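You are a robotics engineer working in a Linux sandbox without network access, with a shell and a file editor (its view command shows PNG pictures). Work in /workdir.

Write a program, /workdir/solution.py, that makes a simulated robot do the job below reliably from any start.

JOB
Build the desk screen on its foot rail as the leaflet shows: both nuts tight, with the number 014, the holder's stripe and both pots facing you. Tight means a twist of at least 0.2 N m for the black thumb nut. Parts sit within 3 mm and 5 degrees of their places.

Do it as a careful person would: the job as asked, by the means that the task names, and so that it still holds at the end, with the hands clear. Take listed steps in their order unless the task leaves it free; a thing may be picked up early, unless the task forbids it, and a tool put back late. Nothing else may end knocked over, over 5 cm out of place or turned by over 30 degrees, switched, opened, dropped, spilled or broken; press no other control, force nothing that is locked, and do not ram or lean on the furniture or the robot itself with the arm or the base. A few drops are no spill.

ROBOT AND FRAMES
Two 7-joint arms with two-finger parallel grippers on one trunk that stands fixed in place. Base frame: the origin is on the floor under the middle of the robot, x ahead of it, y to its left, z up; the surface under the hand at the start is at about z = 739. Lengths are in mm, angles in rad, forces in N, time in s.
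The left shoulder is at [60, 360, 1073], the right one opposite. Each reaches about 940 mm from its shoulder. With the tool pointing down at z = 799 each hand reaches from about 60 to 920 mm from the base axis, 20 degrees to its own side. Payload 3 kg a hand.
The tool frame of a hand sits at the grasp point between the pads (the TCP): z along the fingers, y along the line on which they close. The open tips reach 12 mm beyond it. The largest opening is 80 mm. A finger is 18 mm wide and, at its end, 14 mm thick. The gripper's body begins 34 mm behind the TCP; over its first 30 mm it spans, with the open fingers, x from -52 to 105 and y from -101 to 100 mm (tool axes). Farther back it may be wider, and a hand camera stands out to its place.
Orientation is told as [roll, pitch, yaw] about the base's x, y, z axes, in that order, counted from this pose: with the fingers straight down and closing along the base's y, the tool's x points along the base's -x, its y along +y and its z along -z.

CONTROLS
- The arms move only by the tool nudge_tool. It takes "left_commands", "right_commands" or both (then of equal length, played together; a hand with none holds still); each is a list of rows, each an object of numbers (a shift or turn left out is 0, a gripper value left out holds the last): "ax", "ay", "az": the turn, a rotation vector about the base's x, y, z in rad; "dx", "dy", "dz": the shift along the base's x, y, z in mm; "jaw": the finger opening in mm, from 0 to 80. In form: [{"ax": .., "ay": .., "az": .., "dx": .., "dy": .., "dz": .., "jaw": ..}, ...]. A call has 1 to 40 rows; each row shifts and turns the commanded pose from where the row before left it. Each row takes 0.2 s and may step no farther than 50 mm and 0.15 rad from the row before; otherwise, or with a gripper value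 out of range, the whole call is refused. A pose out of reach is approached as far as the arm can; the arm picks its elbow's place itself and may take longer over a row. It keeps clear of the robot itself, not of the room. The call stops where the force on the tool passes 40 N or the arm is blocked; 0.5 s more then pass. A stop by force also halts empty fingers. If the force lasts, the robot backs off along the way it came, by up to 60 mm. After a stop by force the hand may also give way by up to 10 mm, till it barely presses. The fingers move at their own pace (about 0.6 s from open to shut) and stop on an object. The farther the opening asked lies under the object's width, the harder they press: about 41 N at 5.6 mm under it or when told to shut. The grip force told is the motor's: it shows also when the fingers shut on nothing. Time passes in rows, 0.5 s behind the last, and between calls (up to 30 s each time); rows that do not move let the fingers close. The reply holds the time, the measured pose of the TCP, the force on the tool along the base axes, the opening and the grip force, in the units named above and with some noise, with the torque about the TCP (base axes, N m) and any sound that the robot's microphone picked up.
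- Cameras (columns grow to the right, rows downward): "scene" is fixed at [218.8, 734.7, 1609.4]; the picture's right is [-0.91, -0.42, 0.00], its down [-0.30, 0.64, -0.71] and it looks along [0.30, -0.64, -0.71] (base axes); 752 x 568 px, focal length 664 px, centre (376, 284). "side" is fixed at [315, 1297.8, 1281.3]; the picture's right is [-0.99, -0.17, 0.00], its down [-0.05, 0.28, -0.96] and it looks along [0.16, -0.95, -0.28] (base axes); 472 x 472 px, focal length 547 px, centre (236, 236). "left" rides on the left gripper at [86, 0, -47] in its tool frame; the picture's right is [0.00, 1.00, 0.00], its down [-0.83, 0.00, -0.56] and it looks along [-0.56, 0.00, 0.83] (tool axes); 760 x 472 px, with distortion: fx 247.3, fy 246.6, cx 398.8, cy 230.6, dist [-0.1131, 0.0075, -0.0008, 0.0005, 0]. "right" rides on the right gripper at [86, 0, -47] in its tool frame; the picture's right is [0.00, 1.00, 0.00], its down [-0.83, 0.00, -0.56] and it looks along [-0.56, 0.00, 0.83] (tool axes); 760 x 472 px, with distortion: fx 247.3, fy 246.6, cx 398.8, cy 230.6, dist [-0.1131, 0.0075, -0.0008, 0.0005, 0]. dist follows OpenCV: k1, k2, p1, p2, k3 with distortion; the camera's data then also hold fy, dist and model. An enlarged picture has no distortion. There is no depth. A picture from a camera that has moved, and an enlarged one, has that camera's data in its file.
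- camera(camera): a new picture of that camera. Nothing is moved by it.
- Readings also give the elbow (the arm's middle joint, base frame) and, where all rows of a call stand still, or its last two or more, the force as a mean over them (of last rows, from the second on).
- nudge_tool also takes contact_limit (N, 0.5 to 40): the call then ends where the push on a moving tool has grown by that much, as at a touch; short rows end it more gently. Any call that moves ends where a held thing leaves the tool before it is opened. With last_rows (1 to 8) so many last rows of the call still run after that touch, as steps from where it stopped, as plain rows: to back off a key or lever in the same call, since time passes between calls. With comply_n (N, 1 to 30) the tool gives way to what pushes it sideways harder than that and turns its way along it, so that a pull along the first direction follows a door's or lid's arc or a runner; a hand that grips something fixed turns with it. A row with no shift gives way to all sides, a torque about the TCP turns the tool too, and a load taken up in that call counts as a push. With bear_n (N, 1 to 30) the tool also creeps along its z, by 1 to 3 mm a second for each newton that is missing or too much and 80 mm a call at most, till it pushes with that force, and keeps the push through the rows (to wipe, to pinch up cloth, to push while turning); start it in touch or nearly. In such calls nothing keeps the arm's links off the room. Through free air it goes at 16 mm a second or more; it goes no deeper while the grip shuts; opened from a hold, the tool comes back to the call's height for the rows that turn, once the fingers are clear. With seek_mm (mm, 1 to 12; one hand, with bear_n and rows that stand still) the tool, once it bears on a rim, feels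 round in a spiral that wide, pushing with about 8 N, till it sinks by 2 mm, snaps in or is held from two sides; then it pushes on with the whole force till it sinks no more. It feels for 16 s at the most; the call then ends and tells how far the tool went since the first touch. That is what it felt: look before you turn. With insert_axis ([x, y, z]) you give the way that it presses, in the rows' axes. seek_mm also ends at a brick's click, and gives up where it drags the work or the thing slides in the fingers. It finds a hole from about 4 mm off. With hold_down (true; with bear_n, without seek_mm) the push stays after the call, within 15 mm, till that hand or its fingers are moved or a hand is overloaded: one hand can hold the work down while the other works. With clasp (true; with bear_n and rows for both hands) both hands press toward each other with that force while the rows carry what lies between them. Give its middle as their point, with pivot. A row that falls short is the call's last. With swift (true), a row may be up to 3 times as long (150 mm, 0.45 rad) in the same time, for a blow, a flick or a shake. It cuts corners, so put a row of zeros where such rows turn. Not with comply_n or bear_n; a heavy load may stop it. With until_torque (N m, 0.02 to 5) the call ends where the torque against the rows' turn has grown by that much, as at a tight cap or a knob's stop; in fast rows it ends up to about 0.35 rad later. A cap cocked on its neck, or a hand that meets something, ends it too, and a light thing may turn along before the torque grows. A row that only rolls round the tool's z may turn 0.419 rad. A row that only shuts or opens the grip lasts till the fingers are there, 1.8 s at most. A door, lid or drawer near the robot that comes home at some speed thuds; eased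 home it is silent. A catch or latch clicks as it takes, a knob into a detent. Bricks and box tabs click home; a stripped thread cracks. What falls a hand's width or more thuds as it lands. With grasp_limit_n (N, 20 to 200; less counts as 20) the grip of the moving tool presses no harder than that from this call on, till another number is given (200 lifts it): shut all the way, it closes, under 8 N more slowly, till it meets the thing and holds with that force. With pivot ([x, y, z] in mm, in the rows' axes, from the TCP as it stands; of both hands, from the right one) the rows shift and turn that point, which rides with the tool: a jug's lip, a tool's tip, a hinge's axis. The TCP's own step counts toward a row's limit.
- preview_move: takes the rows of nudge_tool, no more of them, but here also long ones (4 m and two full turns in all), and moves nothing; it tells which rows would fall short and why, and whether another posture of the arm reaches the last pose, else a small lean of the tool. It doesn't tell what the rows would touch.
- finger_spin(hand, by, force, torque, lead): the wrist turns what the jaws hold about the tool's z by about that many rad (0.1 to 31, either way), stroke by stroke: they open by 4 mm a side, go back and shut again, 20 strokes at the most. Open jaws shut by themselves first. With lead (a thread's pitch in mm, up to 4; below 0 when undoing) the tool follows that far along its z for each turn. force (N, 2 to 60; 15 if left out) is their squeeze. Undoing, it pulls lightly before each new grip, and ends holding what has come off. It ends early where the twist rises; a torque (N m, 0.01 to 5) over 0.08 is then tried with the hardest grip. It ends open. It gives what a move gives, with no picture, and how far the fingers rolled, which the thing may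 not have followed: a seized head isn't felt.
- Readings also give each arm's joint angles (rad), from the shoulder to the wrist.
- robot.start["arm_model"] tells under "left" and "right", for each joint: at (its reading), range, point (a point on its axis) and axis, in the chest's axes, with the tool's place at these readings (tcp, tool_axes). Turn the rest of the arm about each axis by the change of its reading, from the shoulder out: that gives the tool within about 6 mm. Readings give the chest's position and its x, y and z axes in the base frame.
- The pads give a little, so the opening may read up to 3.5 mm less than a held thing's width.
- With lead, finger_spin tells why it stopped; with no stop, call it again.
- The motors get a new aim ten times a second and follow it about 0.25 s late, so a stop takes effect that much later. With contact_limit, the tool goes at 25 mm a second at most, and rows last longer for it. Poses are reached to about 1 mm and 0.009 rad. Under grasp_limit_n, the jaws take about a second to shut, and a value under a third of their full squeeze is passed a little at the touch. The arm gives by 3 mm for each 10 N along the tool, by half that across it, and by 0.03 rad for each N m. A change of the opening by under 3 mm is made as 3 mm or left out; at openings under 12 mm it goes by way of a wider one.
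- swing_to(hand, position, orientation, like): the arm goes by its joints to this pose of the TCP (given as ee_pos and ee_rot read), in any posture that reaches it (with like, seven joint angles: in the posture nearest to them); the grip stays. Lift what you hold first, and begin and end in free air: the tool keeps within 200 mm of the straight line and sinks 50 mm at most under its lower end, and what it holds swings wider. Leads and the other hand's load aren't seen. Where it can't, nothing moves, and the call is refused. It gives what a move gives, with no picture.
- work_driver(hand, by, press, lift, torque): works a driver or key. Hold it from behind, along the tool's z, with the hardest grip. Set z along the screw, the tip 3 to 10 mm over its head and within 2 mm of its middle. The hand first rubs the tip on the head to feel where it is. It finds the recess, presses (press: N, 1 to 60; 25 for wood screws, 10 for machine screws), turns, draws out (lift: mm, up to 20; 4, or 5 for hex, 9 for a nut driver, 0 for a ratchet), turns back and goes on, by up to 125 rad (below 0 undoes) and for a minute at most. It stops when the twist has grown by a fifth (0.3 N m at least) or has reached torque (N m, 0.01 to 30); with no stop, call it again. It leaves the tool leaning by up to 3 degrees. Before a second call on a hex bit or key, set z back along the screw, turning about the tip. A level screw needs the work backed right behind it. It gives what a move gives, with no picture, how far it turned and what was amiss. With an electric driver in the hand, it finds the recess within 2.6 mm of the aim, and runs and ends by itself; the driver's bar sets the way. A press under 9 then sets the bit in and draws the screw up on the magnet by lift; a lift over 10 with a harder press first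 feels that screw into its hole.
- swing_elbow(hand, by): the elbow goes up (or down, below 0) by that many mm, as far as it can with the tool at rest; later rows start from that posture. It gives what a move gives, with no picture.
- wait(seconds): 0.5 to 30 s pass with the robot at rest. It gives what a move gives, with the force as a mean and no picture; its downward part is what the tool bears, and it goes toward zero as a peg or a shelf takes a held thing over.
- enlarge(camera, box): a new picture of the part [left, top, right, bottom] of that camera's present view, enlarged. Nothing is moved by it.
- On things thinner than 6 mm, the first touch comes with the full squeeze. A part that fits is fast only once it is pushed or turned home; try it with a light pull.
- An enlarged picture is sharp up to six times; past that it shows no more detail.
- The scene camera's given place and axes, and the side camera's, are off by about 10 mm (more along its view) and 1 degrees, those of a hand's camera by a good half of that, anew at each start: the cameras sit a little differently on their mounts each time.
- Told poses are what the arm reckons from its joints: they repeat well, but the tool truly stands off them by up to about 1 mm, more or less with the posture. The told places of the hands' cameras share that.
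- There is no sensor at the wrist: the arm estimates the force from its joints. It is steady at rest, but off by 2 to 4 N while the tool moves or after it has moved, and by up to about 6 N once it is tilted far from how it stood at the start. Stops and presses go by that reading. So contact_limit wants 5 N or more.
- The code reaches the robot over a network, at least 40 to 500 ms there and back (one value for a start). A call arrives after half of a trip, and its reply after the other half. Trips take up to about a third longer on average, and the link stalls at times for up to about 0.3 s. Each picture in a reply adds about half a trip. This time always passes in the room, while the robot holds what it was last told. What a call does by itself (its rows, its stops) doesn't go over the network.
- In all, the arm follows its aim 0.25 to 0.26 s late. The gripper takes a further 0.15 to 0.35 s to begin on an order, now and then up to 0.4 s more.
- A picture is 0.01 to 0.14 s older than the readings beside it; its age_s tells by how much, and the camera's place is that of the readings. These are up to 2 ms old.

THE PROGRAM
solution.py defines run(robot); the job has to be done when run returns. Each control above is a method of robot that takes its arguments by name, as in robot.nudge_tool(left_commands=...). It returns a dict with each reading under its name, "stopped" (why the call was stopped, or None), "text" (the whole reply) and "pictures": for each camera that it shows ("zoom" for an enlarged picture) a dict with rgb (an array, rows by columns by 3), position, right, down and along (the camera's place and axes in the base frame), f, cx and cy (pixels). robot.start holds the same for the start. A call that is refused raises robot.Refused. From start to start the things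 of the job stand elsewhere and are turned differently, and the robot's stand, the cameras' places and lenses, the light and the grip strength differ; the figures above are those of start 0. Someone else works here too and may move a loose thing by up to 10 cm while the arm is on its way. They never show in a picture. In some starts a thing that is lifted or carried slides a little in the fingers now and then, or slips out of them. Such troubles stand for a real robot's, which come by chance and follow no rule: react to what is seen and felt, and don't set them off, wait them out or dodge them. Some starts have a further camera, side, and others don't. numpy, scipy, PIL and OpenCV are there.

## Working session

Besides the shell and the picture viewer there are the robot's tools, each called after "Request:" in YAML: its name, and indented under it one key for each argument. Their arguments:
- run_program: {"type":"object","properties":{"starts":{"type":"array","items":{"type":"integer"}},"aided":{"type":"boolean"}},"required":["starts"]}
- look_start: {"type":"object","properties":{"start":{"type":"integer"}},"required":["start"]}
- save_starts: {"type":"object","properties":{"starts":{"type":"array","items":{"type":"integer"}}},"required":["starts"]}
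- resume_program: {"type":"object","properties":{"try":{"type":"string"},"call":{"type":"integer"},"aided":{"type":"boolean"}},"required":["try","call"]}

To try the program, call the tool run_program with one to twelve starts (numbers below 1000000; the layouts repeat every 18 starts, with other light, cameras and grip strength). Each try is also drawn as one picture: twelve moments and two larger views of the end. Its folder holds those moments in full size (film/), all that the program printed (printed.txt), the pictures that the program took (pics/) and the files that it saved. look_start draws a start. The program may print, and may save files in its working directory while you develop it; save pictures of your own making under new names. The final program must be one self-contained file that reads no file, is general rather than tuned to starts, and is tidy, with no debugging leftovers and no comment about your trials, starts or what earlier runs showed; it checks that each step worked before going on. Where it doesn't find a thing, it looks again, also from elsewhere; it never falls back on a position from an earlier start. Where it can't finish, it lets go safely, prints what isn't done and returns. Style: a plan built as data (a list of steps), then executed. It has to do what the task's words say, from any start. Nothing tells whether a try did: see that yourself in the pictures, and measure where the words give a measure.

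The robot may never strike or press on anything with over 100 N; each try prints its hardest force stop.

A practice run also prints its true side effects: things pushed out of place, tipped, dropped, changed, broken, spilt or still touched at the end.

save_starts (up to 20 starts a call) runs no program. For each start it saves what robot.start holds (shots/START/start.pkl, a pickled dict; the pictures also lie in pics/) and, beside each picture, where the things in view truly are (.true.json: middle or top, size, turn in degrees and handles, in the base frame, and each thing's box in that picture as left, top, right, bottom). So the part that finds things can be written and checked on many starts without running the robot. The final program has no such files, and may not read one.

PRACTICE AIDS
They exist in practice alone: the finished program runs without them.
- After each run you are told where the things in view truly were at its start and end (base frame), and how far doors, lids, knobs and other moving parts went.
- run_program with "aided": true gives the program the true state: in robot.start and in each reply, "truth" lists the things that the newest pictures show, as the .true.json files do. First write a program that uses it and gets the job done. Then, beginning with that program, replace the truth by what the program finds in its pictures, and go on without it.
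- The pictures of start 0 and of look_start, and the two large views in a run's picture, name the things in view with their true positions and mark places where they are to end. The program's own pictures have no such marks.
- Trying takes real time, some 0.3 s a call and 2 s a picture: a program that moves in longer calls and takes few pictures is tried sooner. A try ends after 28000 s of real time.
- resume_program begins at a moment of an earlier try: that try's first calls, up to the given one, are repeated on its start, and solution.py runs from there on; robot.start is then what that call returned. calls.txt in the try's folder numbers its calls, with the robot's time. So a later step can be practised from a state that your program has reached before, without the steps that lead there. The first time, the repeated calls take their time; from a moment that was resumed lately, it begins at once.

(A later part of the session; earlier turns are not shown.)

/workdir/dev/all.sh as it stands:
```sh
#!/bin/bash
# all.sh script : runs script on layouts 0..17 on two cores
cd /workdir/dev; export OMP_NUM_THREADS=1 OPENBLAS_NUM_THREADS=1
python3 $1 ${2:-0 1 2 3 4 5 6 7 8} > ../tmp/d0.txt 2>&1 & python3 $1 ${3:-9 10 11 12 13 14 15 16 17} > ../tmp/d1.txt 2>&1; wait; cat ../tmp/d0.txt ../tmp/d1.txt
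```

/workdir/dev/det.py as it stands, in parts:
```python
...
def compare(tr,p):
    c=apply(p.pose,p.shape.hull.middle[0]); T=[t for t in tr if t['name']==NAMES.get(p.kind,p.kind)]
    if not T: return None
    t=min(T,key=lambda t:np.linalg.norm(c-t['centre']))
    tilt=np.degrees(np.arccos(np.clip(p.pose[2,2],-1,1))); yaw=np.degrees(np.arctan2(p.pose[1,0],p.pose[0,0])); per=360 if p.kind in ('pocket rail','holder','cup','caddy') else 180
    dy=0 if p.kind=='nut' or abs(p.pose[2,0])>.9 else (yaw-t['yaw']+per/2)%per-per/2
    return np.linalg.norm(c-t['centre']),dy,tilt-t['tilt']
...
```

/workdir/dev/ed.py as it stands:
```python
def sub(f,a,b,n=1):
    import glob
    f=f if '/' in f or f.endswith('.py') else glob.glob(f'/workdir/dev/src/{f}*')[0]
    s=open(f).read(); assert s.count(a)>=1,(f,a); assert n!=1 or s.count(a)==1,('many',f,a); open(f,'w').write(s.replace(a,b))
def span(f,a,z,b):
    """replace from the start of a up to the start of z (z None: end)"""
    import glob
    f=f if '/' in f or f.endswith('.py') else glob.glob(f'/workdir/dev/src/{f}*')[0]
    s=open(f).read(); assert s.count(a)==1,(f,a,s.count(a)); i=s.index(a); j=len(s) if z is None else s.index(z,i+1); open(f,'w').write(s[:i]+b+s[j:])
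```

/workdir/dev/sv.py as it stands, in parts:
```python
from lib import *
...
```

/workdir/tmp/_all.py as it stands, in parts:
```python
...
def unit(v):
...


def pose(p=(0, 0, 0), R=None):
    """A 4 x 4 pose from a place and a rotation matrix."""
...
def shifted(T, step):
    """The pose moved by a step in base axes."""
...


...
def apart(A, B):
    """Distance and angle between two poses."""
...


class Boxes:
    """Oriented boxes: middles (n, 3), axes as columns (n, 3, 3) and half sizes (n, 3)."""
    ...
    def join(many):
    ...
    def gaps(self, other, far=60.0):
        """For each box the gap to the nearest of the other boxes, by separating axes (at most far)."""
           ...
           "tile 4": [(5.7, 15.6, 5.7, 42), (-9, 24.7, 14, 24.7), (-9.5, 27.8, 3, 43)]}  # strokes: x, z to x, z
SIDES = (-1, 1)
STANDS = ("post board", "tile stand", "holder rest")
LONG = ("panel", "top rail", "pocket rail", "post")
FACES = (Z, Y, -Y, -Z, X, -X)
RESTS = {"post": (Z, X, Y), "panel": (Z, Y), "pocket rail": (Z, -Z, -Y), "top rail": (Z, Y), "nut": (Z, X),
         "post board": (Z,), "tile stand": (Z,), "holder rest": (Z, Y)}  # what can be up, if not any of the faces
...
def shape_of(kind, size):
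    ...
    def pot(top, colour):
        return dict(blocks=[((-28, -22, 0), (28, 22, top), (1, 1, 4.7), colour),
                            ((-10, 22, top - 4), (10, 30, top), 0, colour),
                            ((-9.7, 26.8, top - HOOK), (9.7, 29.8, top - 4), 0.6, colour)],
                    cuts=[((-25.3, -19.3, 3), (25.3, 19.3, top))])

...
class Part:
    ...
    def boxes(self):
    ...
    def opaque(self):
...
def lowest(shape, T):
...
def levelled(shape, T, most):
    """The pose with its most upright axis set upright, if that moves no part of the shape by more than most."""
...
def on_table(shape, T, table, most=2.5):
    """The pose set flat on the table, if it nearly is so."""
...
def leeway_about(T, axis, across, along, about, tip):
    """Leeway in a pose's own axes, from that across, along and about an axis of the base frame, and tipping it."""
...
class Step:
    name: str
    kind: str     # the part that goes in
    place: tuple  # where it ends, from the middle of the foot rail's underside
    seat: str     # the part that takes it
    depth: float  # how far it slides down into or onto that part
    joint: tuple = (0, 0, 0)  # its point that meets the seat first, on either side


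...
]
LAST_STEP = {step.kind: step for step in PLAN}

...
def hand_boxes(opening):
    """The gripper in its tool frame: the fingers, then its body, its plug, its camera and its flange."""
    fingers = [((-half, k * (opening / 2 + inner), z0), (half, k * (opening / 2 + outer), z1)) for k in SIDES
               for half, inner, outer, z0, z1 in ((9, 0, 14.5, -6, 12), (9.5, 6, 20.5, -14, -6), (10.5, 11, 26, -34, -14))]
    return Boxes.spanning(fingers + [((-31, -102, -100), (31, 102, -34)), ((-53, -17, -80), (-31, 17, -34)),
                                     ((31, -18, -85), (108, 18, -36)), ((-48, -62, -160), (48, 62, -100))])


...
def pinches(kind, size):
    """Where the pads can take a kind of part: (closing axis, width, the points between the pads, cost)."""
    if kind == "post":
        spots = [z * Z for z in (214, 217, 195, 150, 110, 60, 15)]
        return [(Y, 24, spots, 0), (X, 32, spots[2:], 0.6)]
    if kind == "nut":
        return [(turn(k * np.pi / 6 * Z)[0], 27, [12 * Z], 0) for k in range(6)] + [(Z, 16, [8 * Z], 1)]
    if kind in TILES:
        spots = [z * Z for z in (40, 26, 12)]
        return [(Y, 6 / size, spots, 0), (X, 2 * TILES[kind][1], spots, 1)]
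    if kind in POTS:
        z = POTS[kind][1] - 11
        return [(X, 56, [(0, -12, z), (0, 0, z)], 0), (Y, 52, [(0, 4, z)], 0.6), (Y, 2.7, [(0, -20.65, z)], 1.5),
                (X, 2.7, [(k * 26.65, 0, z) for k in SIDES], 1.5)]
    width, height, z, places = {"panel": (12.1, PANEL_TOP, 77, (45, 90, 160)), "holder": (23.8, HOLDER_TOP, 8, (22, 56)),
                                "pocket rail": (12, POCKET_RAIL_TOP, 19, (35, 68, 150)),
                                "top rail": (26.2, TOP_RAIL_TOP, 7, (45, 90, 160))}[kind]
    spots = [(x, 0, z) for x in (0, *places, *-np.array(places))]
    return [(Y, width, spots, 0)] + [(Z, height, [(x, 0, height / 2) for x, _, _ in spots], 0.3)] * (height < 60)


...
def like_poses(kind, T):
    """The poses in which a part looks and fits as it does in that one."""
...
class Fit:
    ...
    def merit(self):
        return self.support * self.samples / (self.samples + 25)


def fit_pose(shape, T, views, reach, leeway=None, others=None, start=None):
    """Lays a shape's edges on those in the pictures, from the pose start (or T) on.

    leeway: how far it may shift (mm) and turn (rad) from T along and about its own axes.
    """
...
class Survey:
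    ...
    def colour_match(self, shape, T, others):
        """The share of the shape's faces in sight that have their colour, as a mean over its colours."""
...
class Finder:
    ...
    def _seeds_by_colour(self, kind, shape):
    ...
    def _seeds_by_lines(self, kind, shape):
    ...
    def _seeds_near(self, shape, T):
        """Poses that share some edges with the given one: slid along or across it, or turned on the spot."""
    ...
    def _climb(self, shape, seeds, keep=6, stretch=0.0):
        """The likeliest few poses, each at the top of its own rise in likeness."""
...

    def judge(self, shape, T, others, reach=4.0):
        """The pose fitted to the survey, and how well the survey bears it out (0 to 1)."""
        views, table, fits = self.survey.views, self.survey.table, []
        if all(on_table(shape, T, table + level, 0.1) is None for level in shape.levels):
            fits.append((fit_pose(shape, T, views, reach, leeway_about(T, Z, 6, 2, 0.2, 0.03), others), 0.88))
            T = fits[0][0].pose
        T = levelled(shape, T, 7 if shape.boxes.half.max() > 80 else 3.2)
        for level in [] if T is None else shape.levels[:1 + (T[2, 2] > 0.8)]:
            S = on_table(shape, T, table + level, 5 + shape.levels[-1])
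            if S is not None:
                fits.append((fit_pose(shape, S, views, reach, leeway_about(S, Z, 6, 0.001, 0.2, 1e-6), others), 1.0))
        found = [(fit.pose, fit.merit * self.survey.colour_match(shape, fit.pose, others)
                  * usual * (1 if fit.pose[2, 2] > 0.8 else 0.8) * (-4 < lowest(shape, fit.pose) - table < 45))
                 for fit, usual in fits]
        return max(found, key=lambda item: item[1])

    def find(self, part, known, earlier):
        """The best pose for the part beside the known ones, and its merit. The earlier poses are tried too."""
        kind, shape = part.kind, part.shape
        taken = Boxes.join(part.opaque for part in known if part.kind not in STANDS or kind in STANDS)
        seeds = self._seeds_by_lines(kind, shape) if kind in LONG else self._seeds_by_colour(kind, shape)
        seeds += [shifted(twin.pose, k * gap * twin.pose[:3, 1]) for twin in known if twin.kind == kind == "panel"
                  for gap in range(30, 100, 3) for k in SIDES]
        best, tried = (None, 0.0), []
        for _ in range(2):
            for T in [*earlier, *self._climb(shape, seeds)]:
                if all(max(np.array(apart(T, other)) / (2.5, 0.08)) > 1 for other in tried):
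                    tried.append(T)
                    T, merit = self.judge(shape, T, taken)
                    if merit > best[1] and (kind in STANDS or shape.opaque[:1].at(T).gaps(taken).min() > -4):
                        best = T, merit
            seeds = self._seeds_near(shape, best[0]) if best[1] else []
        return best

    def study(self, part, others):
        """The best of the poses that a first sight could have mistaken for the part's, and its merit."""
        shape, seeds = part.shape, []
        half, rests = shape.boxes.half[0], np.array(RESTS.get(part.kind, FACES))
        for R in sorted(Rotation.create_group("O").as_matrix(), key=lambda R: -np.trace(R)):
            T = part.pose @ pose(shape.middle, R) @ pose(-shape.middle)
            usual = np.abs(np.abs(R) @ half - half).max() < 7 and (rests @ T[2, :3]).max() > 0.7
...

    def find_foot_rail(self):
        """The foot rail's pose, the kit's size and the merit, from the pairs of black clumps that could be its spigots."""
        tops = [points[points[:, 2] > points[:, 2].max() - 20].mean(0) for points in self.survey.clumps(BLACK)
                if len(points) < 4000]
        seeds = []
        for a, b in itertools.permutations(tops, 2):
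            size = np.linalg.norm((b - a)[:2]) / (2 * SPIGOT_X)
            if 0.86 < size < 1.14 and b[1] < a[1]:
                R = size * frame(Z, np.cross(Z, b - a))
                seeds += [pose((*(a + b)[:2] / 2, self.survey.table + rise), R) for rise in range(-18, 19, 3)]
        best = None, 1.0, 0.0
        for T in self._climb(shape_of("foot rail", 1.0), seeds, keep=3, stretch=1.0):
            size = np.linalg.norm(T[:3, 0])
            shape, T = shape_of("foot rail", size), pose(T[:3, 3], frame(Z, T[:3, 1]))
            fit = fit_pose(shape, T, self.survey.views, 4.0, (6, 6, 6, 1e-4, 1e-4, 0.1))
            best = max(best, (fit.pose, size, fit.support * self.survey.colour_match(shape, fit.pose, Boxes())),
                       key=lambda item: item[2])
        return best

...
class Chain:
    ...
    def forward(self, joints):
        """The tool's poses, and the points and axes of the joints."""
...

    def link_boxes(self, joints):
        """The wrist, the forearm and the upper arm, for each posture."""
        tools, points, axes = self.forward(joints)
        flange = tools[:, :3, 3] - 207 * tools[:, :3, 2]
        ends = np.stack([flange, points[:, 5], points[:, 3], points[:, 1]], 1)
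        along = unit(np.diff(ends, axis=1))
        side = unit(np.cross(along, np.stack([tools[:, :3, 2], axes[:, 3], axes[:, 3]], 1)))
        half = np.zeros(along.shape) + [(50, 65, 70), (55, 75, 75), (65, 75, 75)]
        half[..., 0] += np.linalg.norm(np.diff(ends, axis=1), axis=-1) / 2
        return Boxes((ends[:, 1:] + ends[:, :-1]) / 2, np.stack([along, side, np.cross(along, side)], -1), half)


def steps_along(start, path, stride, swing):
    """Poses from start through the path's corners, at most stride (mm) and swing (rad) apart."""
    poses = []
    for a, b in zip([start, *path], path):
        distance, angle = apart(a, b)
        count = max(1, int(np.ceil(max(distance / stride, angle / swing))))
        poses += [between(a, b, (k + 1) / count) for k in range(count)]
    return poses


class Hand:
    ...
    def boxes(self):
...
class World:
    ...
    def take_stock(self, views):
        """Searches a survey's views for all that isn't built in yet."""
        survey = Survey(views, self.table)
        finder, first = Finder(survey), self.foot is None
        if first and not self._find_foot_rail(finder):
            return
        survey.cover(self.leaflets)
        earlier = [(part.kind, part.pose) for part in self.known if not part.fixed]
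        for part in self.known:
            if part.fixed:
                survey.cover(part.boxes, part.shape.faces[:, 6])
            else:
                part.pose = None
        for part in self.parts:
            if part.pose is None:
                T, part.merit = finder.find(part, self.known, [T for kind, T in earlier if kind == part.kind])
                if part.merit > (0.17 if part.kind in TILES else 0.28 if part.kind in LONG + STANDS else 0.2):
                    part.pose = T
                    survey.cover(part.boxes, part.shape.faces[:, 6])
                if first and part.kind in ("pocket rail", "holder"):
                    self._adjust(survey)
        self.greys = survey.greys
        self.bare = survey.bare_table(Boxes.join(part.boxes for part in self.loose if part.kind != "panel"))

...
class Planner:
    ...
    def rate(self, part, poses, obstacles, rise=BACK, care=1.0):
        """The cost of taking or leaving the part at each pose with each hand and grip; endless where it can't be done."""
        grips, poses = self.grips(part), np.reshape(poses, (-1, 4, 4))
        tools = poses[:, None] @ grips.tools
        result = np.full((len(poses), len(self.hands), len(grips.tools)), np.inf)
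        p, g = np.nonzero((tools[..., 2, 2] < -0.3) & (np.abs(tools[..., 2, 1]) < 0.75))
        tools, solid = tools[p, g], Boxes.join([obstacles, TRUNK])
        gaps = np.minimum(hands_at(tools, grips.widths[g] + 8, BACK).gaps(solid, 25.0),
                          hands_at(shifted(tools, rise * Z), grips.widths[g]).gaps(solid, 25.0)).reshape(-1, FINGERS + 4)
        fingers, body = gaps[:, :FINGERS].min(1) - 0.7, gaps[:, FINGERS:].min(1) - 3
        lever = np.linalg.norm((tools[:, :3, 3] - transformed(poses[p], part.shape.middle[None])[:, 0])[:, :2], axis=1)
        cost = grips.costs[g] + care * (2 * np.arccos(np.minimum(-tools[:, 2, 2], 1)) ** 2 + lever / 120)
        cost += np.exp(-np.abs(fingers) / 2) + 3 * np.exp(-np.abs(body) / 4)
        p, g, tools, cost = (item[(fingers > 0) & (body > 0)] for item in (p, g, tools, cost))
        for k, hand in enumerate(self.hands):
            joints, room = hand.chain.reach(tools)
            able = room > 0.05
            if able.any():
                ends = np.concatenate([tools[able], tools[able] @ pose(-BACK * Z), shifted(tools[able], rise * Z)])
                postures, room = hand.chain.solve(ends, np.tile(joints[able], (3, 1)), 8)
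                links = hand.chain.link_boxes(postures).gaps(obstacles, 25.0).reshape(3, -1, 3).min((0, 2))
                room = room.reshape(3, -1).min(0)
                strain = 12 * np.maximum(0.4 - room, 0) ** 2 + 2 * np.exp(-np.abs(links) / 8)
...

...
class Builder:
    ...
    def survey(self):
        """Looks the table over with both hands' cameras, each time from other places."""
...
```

```bash
cd /workdir/dev; python3 - <<'P'
from ed import *
# parts / steps / grips
sub('25','''            return dict''' if False else '''[((-28, -22, 0), (28, 22, top), (1, 1, 4.7), colour),
                            ((-10, 22, top - 4)''','''[((-28, -21.8, 0), (28, 21.8, top), (1, 1, 4.7), colour),
                            ((-10, 21.8, top - 4)''')
sub('25','"nut": (Z, X),','"nut": (Z, -Z, X),')
sub('25','''SIDES = (-1, 1)
''','''MARKED = ("holder", *TILES)  # only a mark tells their front from their back
SIDES = (-1, 1)
''')
span('26','    joint: tuple','LAST_STEP','''    joints: tuple = ((0, 0, 0),)  # its points that meet the seat first
    ahead: float = 0.0  # how far in front of its place it comes down, till the joints nearly meet


def both_ends(x):
    return (-x, 0, 0), (x, 0, 0)


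DECK = RAIL_TOP + POST_TOP + TOP_RAIL_TOP
PLAN = [
    Step("left post", "post", (-SPIGOT_X, 0, RAIL_TOP), "foot rail", SPIGOT_TOP - RAIL_TOP),
    Step("right post", "post", (SPIGOT_X, 0, RAIL_TOP), "foot rail", SPIGOT_TOP - RAIL_TOP),
    Step("lower panel", "panel", (0, 0, RAIL_TOP), "post", POST_TOP, both_ends(195)),
    Step("pocket rail", "pocket rail", (0, 0, RAIL_TOP + PANEL_TOP), "post", POST_TOP - PANEL_TOP, both_ends(195)),
    Step("upper panel", "panel", (0, 0, RAIL_TOP + PANEL_TOP + POCKET_RAIL_TOP), "post",
         POST_TOP - PANEL_TOP - POCKET_RAIL_TOP, both_ends(195)),
    Step("top rail", "top rail", (0, 0, RAIL_TOP + POST_TOP), "post", STUD_TOP - POST_TOP, both_ends(SPIGOT_X)),
    Step("left nut", "nut", (-SPIGOT_X, 0, DECK), "top rail", STUD_TOP - POST_TOP - TOP_RAIL_TOP),
    Step("right nut", "nut", (SPIGOT_X, 0, DECK), "top rail", STUD_TOP - POST_TOP - TOP_RAIL_TOP),
    Step("holder", "holder", (0, 0, DECK), "top rail", PEG_LENGTH, ((0, 0, -PEG_LENGTH),)),
    *[Step(kind, kind, (x, 0, DECK + SLOT_FLOOR), "holder", HOLDER_TOP - SLOT_FLOOR) for kind, (x, _) in TILES.items()],
    *[Step(kind, kind, (x, -39.7, RAIL_TOP + PANEL_TOP + POCKET_TOP + 4 - top), "pocket rail", HOOK - 4,
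           ((0, 28.3, top - HOOK),), ahead=9) for kind, (x, top, _) in POTS.items()],
]
''')
sub('27','((-48, -62, -160), (48, 62, -100))','((-48, -90, -160), (48, 90, -100))')
sub('27','[(0, -12, z), (0, 0, z)]','[(0, -9, z), (0, 0, z)]')
# arm links
span('40','    def link_boxes','def steps_along','''    def link_boxes(self, joints):
        """The wrist, the forearm's bulge, the forearm and the upper arm, for each posture."""
        tools, points, axes = self.forward(joints)
        flange, wrist, elbow = tools[:, :3, 3] - 207 * tools[:, :3, 2], points[:, 5], points[:, 3]
        inward = axes[:, 4] * np.sign((axes[:, 4] * (elbow - wrist)).sum(1, keepdims=True))
        bulge = wrist + 38 * axes[:, 5]
        first, last = np.stack([flange, bulge, wrist, elbow], 1), np.stack([wrist, bulge + 150 * inward, elbow, points[:, 1]], 1)
        along = unit(last - first)
        side = unit(np.cross(along, np.stack([tools[:, :3, 2], axes[:, 5], axes[:, 3], axes[:, 3]], 1)))
        half = np.zeros(along.shape) + [(50, 65, 70), (55, 62, 95), (55, 75, 75), (65, 75, 75)]
        half[..., 0] += np.linalg.norm(last - first, axis=-1) / 2
        return Boxes((first + last) / 2, np.stack([along, side, np.cross(along, side)], -1), half)


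''')
sub('60','.gaps(obstacles, 25.0).reshape(3, -1, 3).min((0, 2))','.gaps(obstacles, 25.0).reshape(3, able.sum(), -1).min((0, 2))')
# fit
sub('30','''        return self.support * self.samples / (self.samples + 25)
''','''        return self.support * self.samples / (self.samples + 25)

    @property
    def evidence(self):
        """As merit, with credit for explaining more of the same pictures."""
        return self.merit * np.sqrt(self.samples)
''')
# finder
span('37','    def judge','    def find_foot_rail','''    def judge(self, shape, T, others, reach=4.0):
        """The pose fitted to the survey. Its support also counts the colours and how usual it is to lie like that."""
        views, table, fits = self.survey.views, self.survey.table, []
        if all(on_table(shape, T, table + level, 0.1) is None for level in shape.levels):
            fits.append(fit_pose(shape, T, views, reach, leeway_about(T, Z, 6, 2, 0.2, 0.03), others))
            T = fits[0].pose
            fits[0].support *= 0.88
        T = levelled(shape, T, 7 if shape.boxes.half.max() > 80 else 3.2)
        for level in [] if T is None else shape.levels[:1 + (T[2, 2] > 0.8)]:
            S = on_table(shape, T, table + level, 5 + shape.levels[-1])
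            if S is not None:
                fits.append(fit_pose(shape, S, views, reach, leeway_about(S, Z, 6, 0.001, 0.2, 1e-6), others))
        for fit in fits:
            fit.support *= self.survey.colour_match(shape, fit.pose, others) * (1 if fit.pose[2, 2] > 0.8 else 0.8)
            fit.support *= lowest(shape, fit.pose) > table - 4
        return max(fits, key=lambda fit: fit.merit)

    def find(self, part, known, earlier):
        """The best fit for the part beside the known ones. The earlier poses are tried too."""
        kind, shape = part.kind, part.shape
        taken = Boxes.join(part.opaque for part in known if part.kind not in STANDS or kind in STANDS)
        seeds = self._seeds_by_lines(kind, shape) if kind in LONG else self._seeds_by_colour(kind, shape)
        seeds += [shifted(twin.pose, k * gap * twin.pose[:3, 1]) for twin in known if twin.kind == kind == "panel"
                  for gap in range(30, 100, 3) for k in SIDES]
        best, tried = Fit(None), []
        for _ in range(2):
            for T in [*earlier, *self._climb(shape, seeds)]:
                if all(max(np.array(apart(T, other)) / (2.5, 0.08)) > 1 for other in tried):
                    tried.append(T)
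                    fit = self.judge(shape, T, taken)
                    if fit.merit > best.merit and (kind in STANDS or shape.opaque[:1].at(fit.pose).gaps(taken).min() > -4):
                        best = fit
            seeds = self._seeds_near(shape, best.pose) if best.merit else []
        return best

    def study(self, part, first, others):
        """The best fit among the poses of the part that could have been mistaken for the first."""
        shape, seeds = part.shape, []
        half, rests = shape.boxes.half[0], np.array(RESTS.get(part.kind, FACES))
        for R in sorted(Rotation.create_group("O").as_matrix(), key=lambda R: -np.trace(R)):
            T = first @ pose(shape.middle, R) @ pose(-shape.middle)
            usual = np.abs(np.abs(R) @ half - half).max() < 7 and (rests @ T[2, :3]).max() > 0.7
            if not seeds or usual and all(apart(like, seed)[1] > 0.1 for like in like_poses(part.kind, T) for seed in seeds):
                seeds.append(T)
        best = max((self.judge(shape, T, others, 5.0) for T in seeds), key=lambda fit: fit.evidence)
        for axis, most in enumerate(np.minimum(half / 4 + 8, 50)):
            slides = [k * length for length in np.arange(7, most, 7) for k in SIDES]
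            rivals = [self.judge(shape, shifted(best.pose, slide * best.pose[:3, axis]), others) for slide in slides]
            best = max(best, *rivals, key=lambda fit: fit.merit)
        return best

''')
sub('50','''                T, part.merit = finder.find(part, self.known, [T for kind, T in earlier if kind == part.kind])
                if part.merit > (0.17 if part.kind in TILES else 0.28 if part.kind in LONG + STANDS else 0.2):
                    part.pose = T
''','''                fit = finder.find(part, self.known, [T for kind, T in earlier if kind == part.kind])
                part.merit = fit.merit
                if fit.merit > (0.17 if part.kind in TILES else 0.28 if part.kind in LONG + STANDS else 0.2):
                    part.pose = fit.pose
''')
sub('det.py',"per=360 if p.kind in ('pocket rail','holder','cup','caddy') else 180","per=360 if p.kind in ('pocket rail','holder','cup','caddy',*TILES) else 180")
P
time ./all.sh det.py | sed 's/to.:[0-9]* po.:[0-9]* //'
```

```text
0 ds -0.001 dz -0.0 |  nut:58 nut:54 cup:42 cay:30 pal:45 pal:48 pot:41 pot:39 hor:36 ti4:29 ti0:26 ti1:27 pod:43 tid:44 hot:21[NONE] leaf 1 t 27
1 ds -0.002 dz -0.5 |  nut:63 nut:63 cup:39 cay:38 pal:61 pal:65 pot:50 pot:48 hor:48 ti4:38 ti0:37 ti1:34 pod:50 tid:59 hot:47 leaf 1 t 28
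2 ds 0.000 dz -0.5 |  nut:58 nut:57 cup:42 cay:43 pal:71 pal:71 pot:52 pot:38 hor:42 ti4:28 ti0:27 ti1:24 pod:51 tid:60 hot:24[NONE] leaf 1 t 24
3 ds 0.000 dz -0.8 |  nut:62 nut:58 cup:47 cay:47 pal:59 pal:60 pot:40 pot:34 hor:41 ti4:36 ti0:32 ti1:26 pod:46 tid:58 hot:34 leaf 1 t 24
4 ds -0.000 dz -0.3 |  nut:63 nut:61 cup:48 cay:47 pal:69 pal:72 pot:58 pot:55 hor:63 ti4:36 ti0:31 ti1:31 pod:49 tid:58 hot:22[NONE] leaf 1 t 26
5 ds 0.000 dz -0.7 |  nut:55 nut:53 cup:40 cay:35 pal:65 pal:63 pot:49 pot:42 hor:48 ti4:43 ti0:40 ti1:38 pod:48 tid:59 hot:30[BAD 10 -0 0] leaf 1 t 28
6 ds -0.001 dz 0.0 |  nut:59 nut:53 cup:43 cay:44 pal:46 pal:38 pot:55 pot:44 hor:57 ti4:29 ti0:28 ti1:29 pod:47 tid:58 hot:34 leaf 1 t 28
7 ds -0.001 dz 0.2 |  nut:61 nut:57 cup:32 cay:38 pal:64 pal:71 pot:52 pot:51 hor:65 ti4:34 ti0:29 ti1:23 pod:47 tid:50 hot:31 leaf 1 t 28
8 ds -0.002 dz 0.1 |  nut:61 nut:54 cup:54 cay:34 pal:59 pal:57 pot:54 pot:53 hor:51 ti4:40 ti0:33 ti1:35 pod:52 tid:50 hot:34 leaf 1 t 24
9 ds -0.001 dz -0.9 |  nut:67 nut:65 cup:51 cay:41 pal:74 pal:76 pot:64 pot:55 hor:66 ti4:41[BAD 63 -1 0] ti0:36[BAD 63 0 0] ti1:47 pod:53 tid:58 hot:41 leaf 1 t 24
10 ds -0.001 dz -0.8 |  nut:57 nut:47 cup:35 cay:49 pal:57 pal:59 pot:59 pot:39 hor:59[BAD 1 -180 0] ti4:28 ti0:28 ti1:28 pod:54 tid:54 hot:38 leaf 1 t 25
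11 ds -0.000 dz 0.1 |  nut:57 nut:56 cup:39 cay:35 pal:64 pal:69 pot:46 pot:48 hor:46 ti4:33[BAD 67 0 0] ti0:37[BAD 68 0 0] ti1:29 pod:49 tid:55 hot:33[BAD 9 -0 0] leaf 1 t 27
12 ds 0.000 dz -1.3 |  nut:59 nut:56 cup:47 cay:47 pal:69 pal:68 pot:51 pot:44 hor:55 ti4:35 ti0:34 ti1:31 pod:51 tid:68 hot:41 leaf 1 t 27
13 ds -0.003 dz -0.3 |  nut:62 nut:59 cup:43 cay:44 pal:66 pal:65 pot:53 pot:46 hor:51 ti4:29 ti0:33 ti1:23 pod:46 tid:51 hot:28 leaf 1 t 29
14 ds -0.001 dz -0.8 |  nut:68 nut:58 cup:57 cay:50 pal:69 pal:68 pot:58 pot:52 hor:69 ti4:42 ti0:39 ti1:37 pod:58 tid:66 hot:23[NONE] leaf 1 t 26
15 ds -0.000 dz -0.3 |  nut:64 nut:63 cup:42 cay:35 pal:70 pal:78 pot:46 pot:49 hor:59 ti4:34 ti0:28 ti1:27 pod:48 tid:64 hot:38 leaf 1 t 25
16 ds -0.002 dz -0.8 |  nut:52 nut:50 cup:36 cay:37 pal:58 pal:71 pot:41 pot:34 hor:54 ti4:31 ti0:36 ti1:32 pod:48 tid:55 hot:24[NONE] leaf 1 t 27
17 ds -0.001 dz -0.3 |  nut:55 nut:53 cup:38 cay:26 pal:59 pal:56 pot:45 pot:37 hor:51 ti4:29 ti0:27 ti1:23 pod:42 tid:45 hot:18[NONE] leaf 1 t 29
real	4m4.529s
user	7m24.577s
sys	0m0.947s
```

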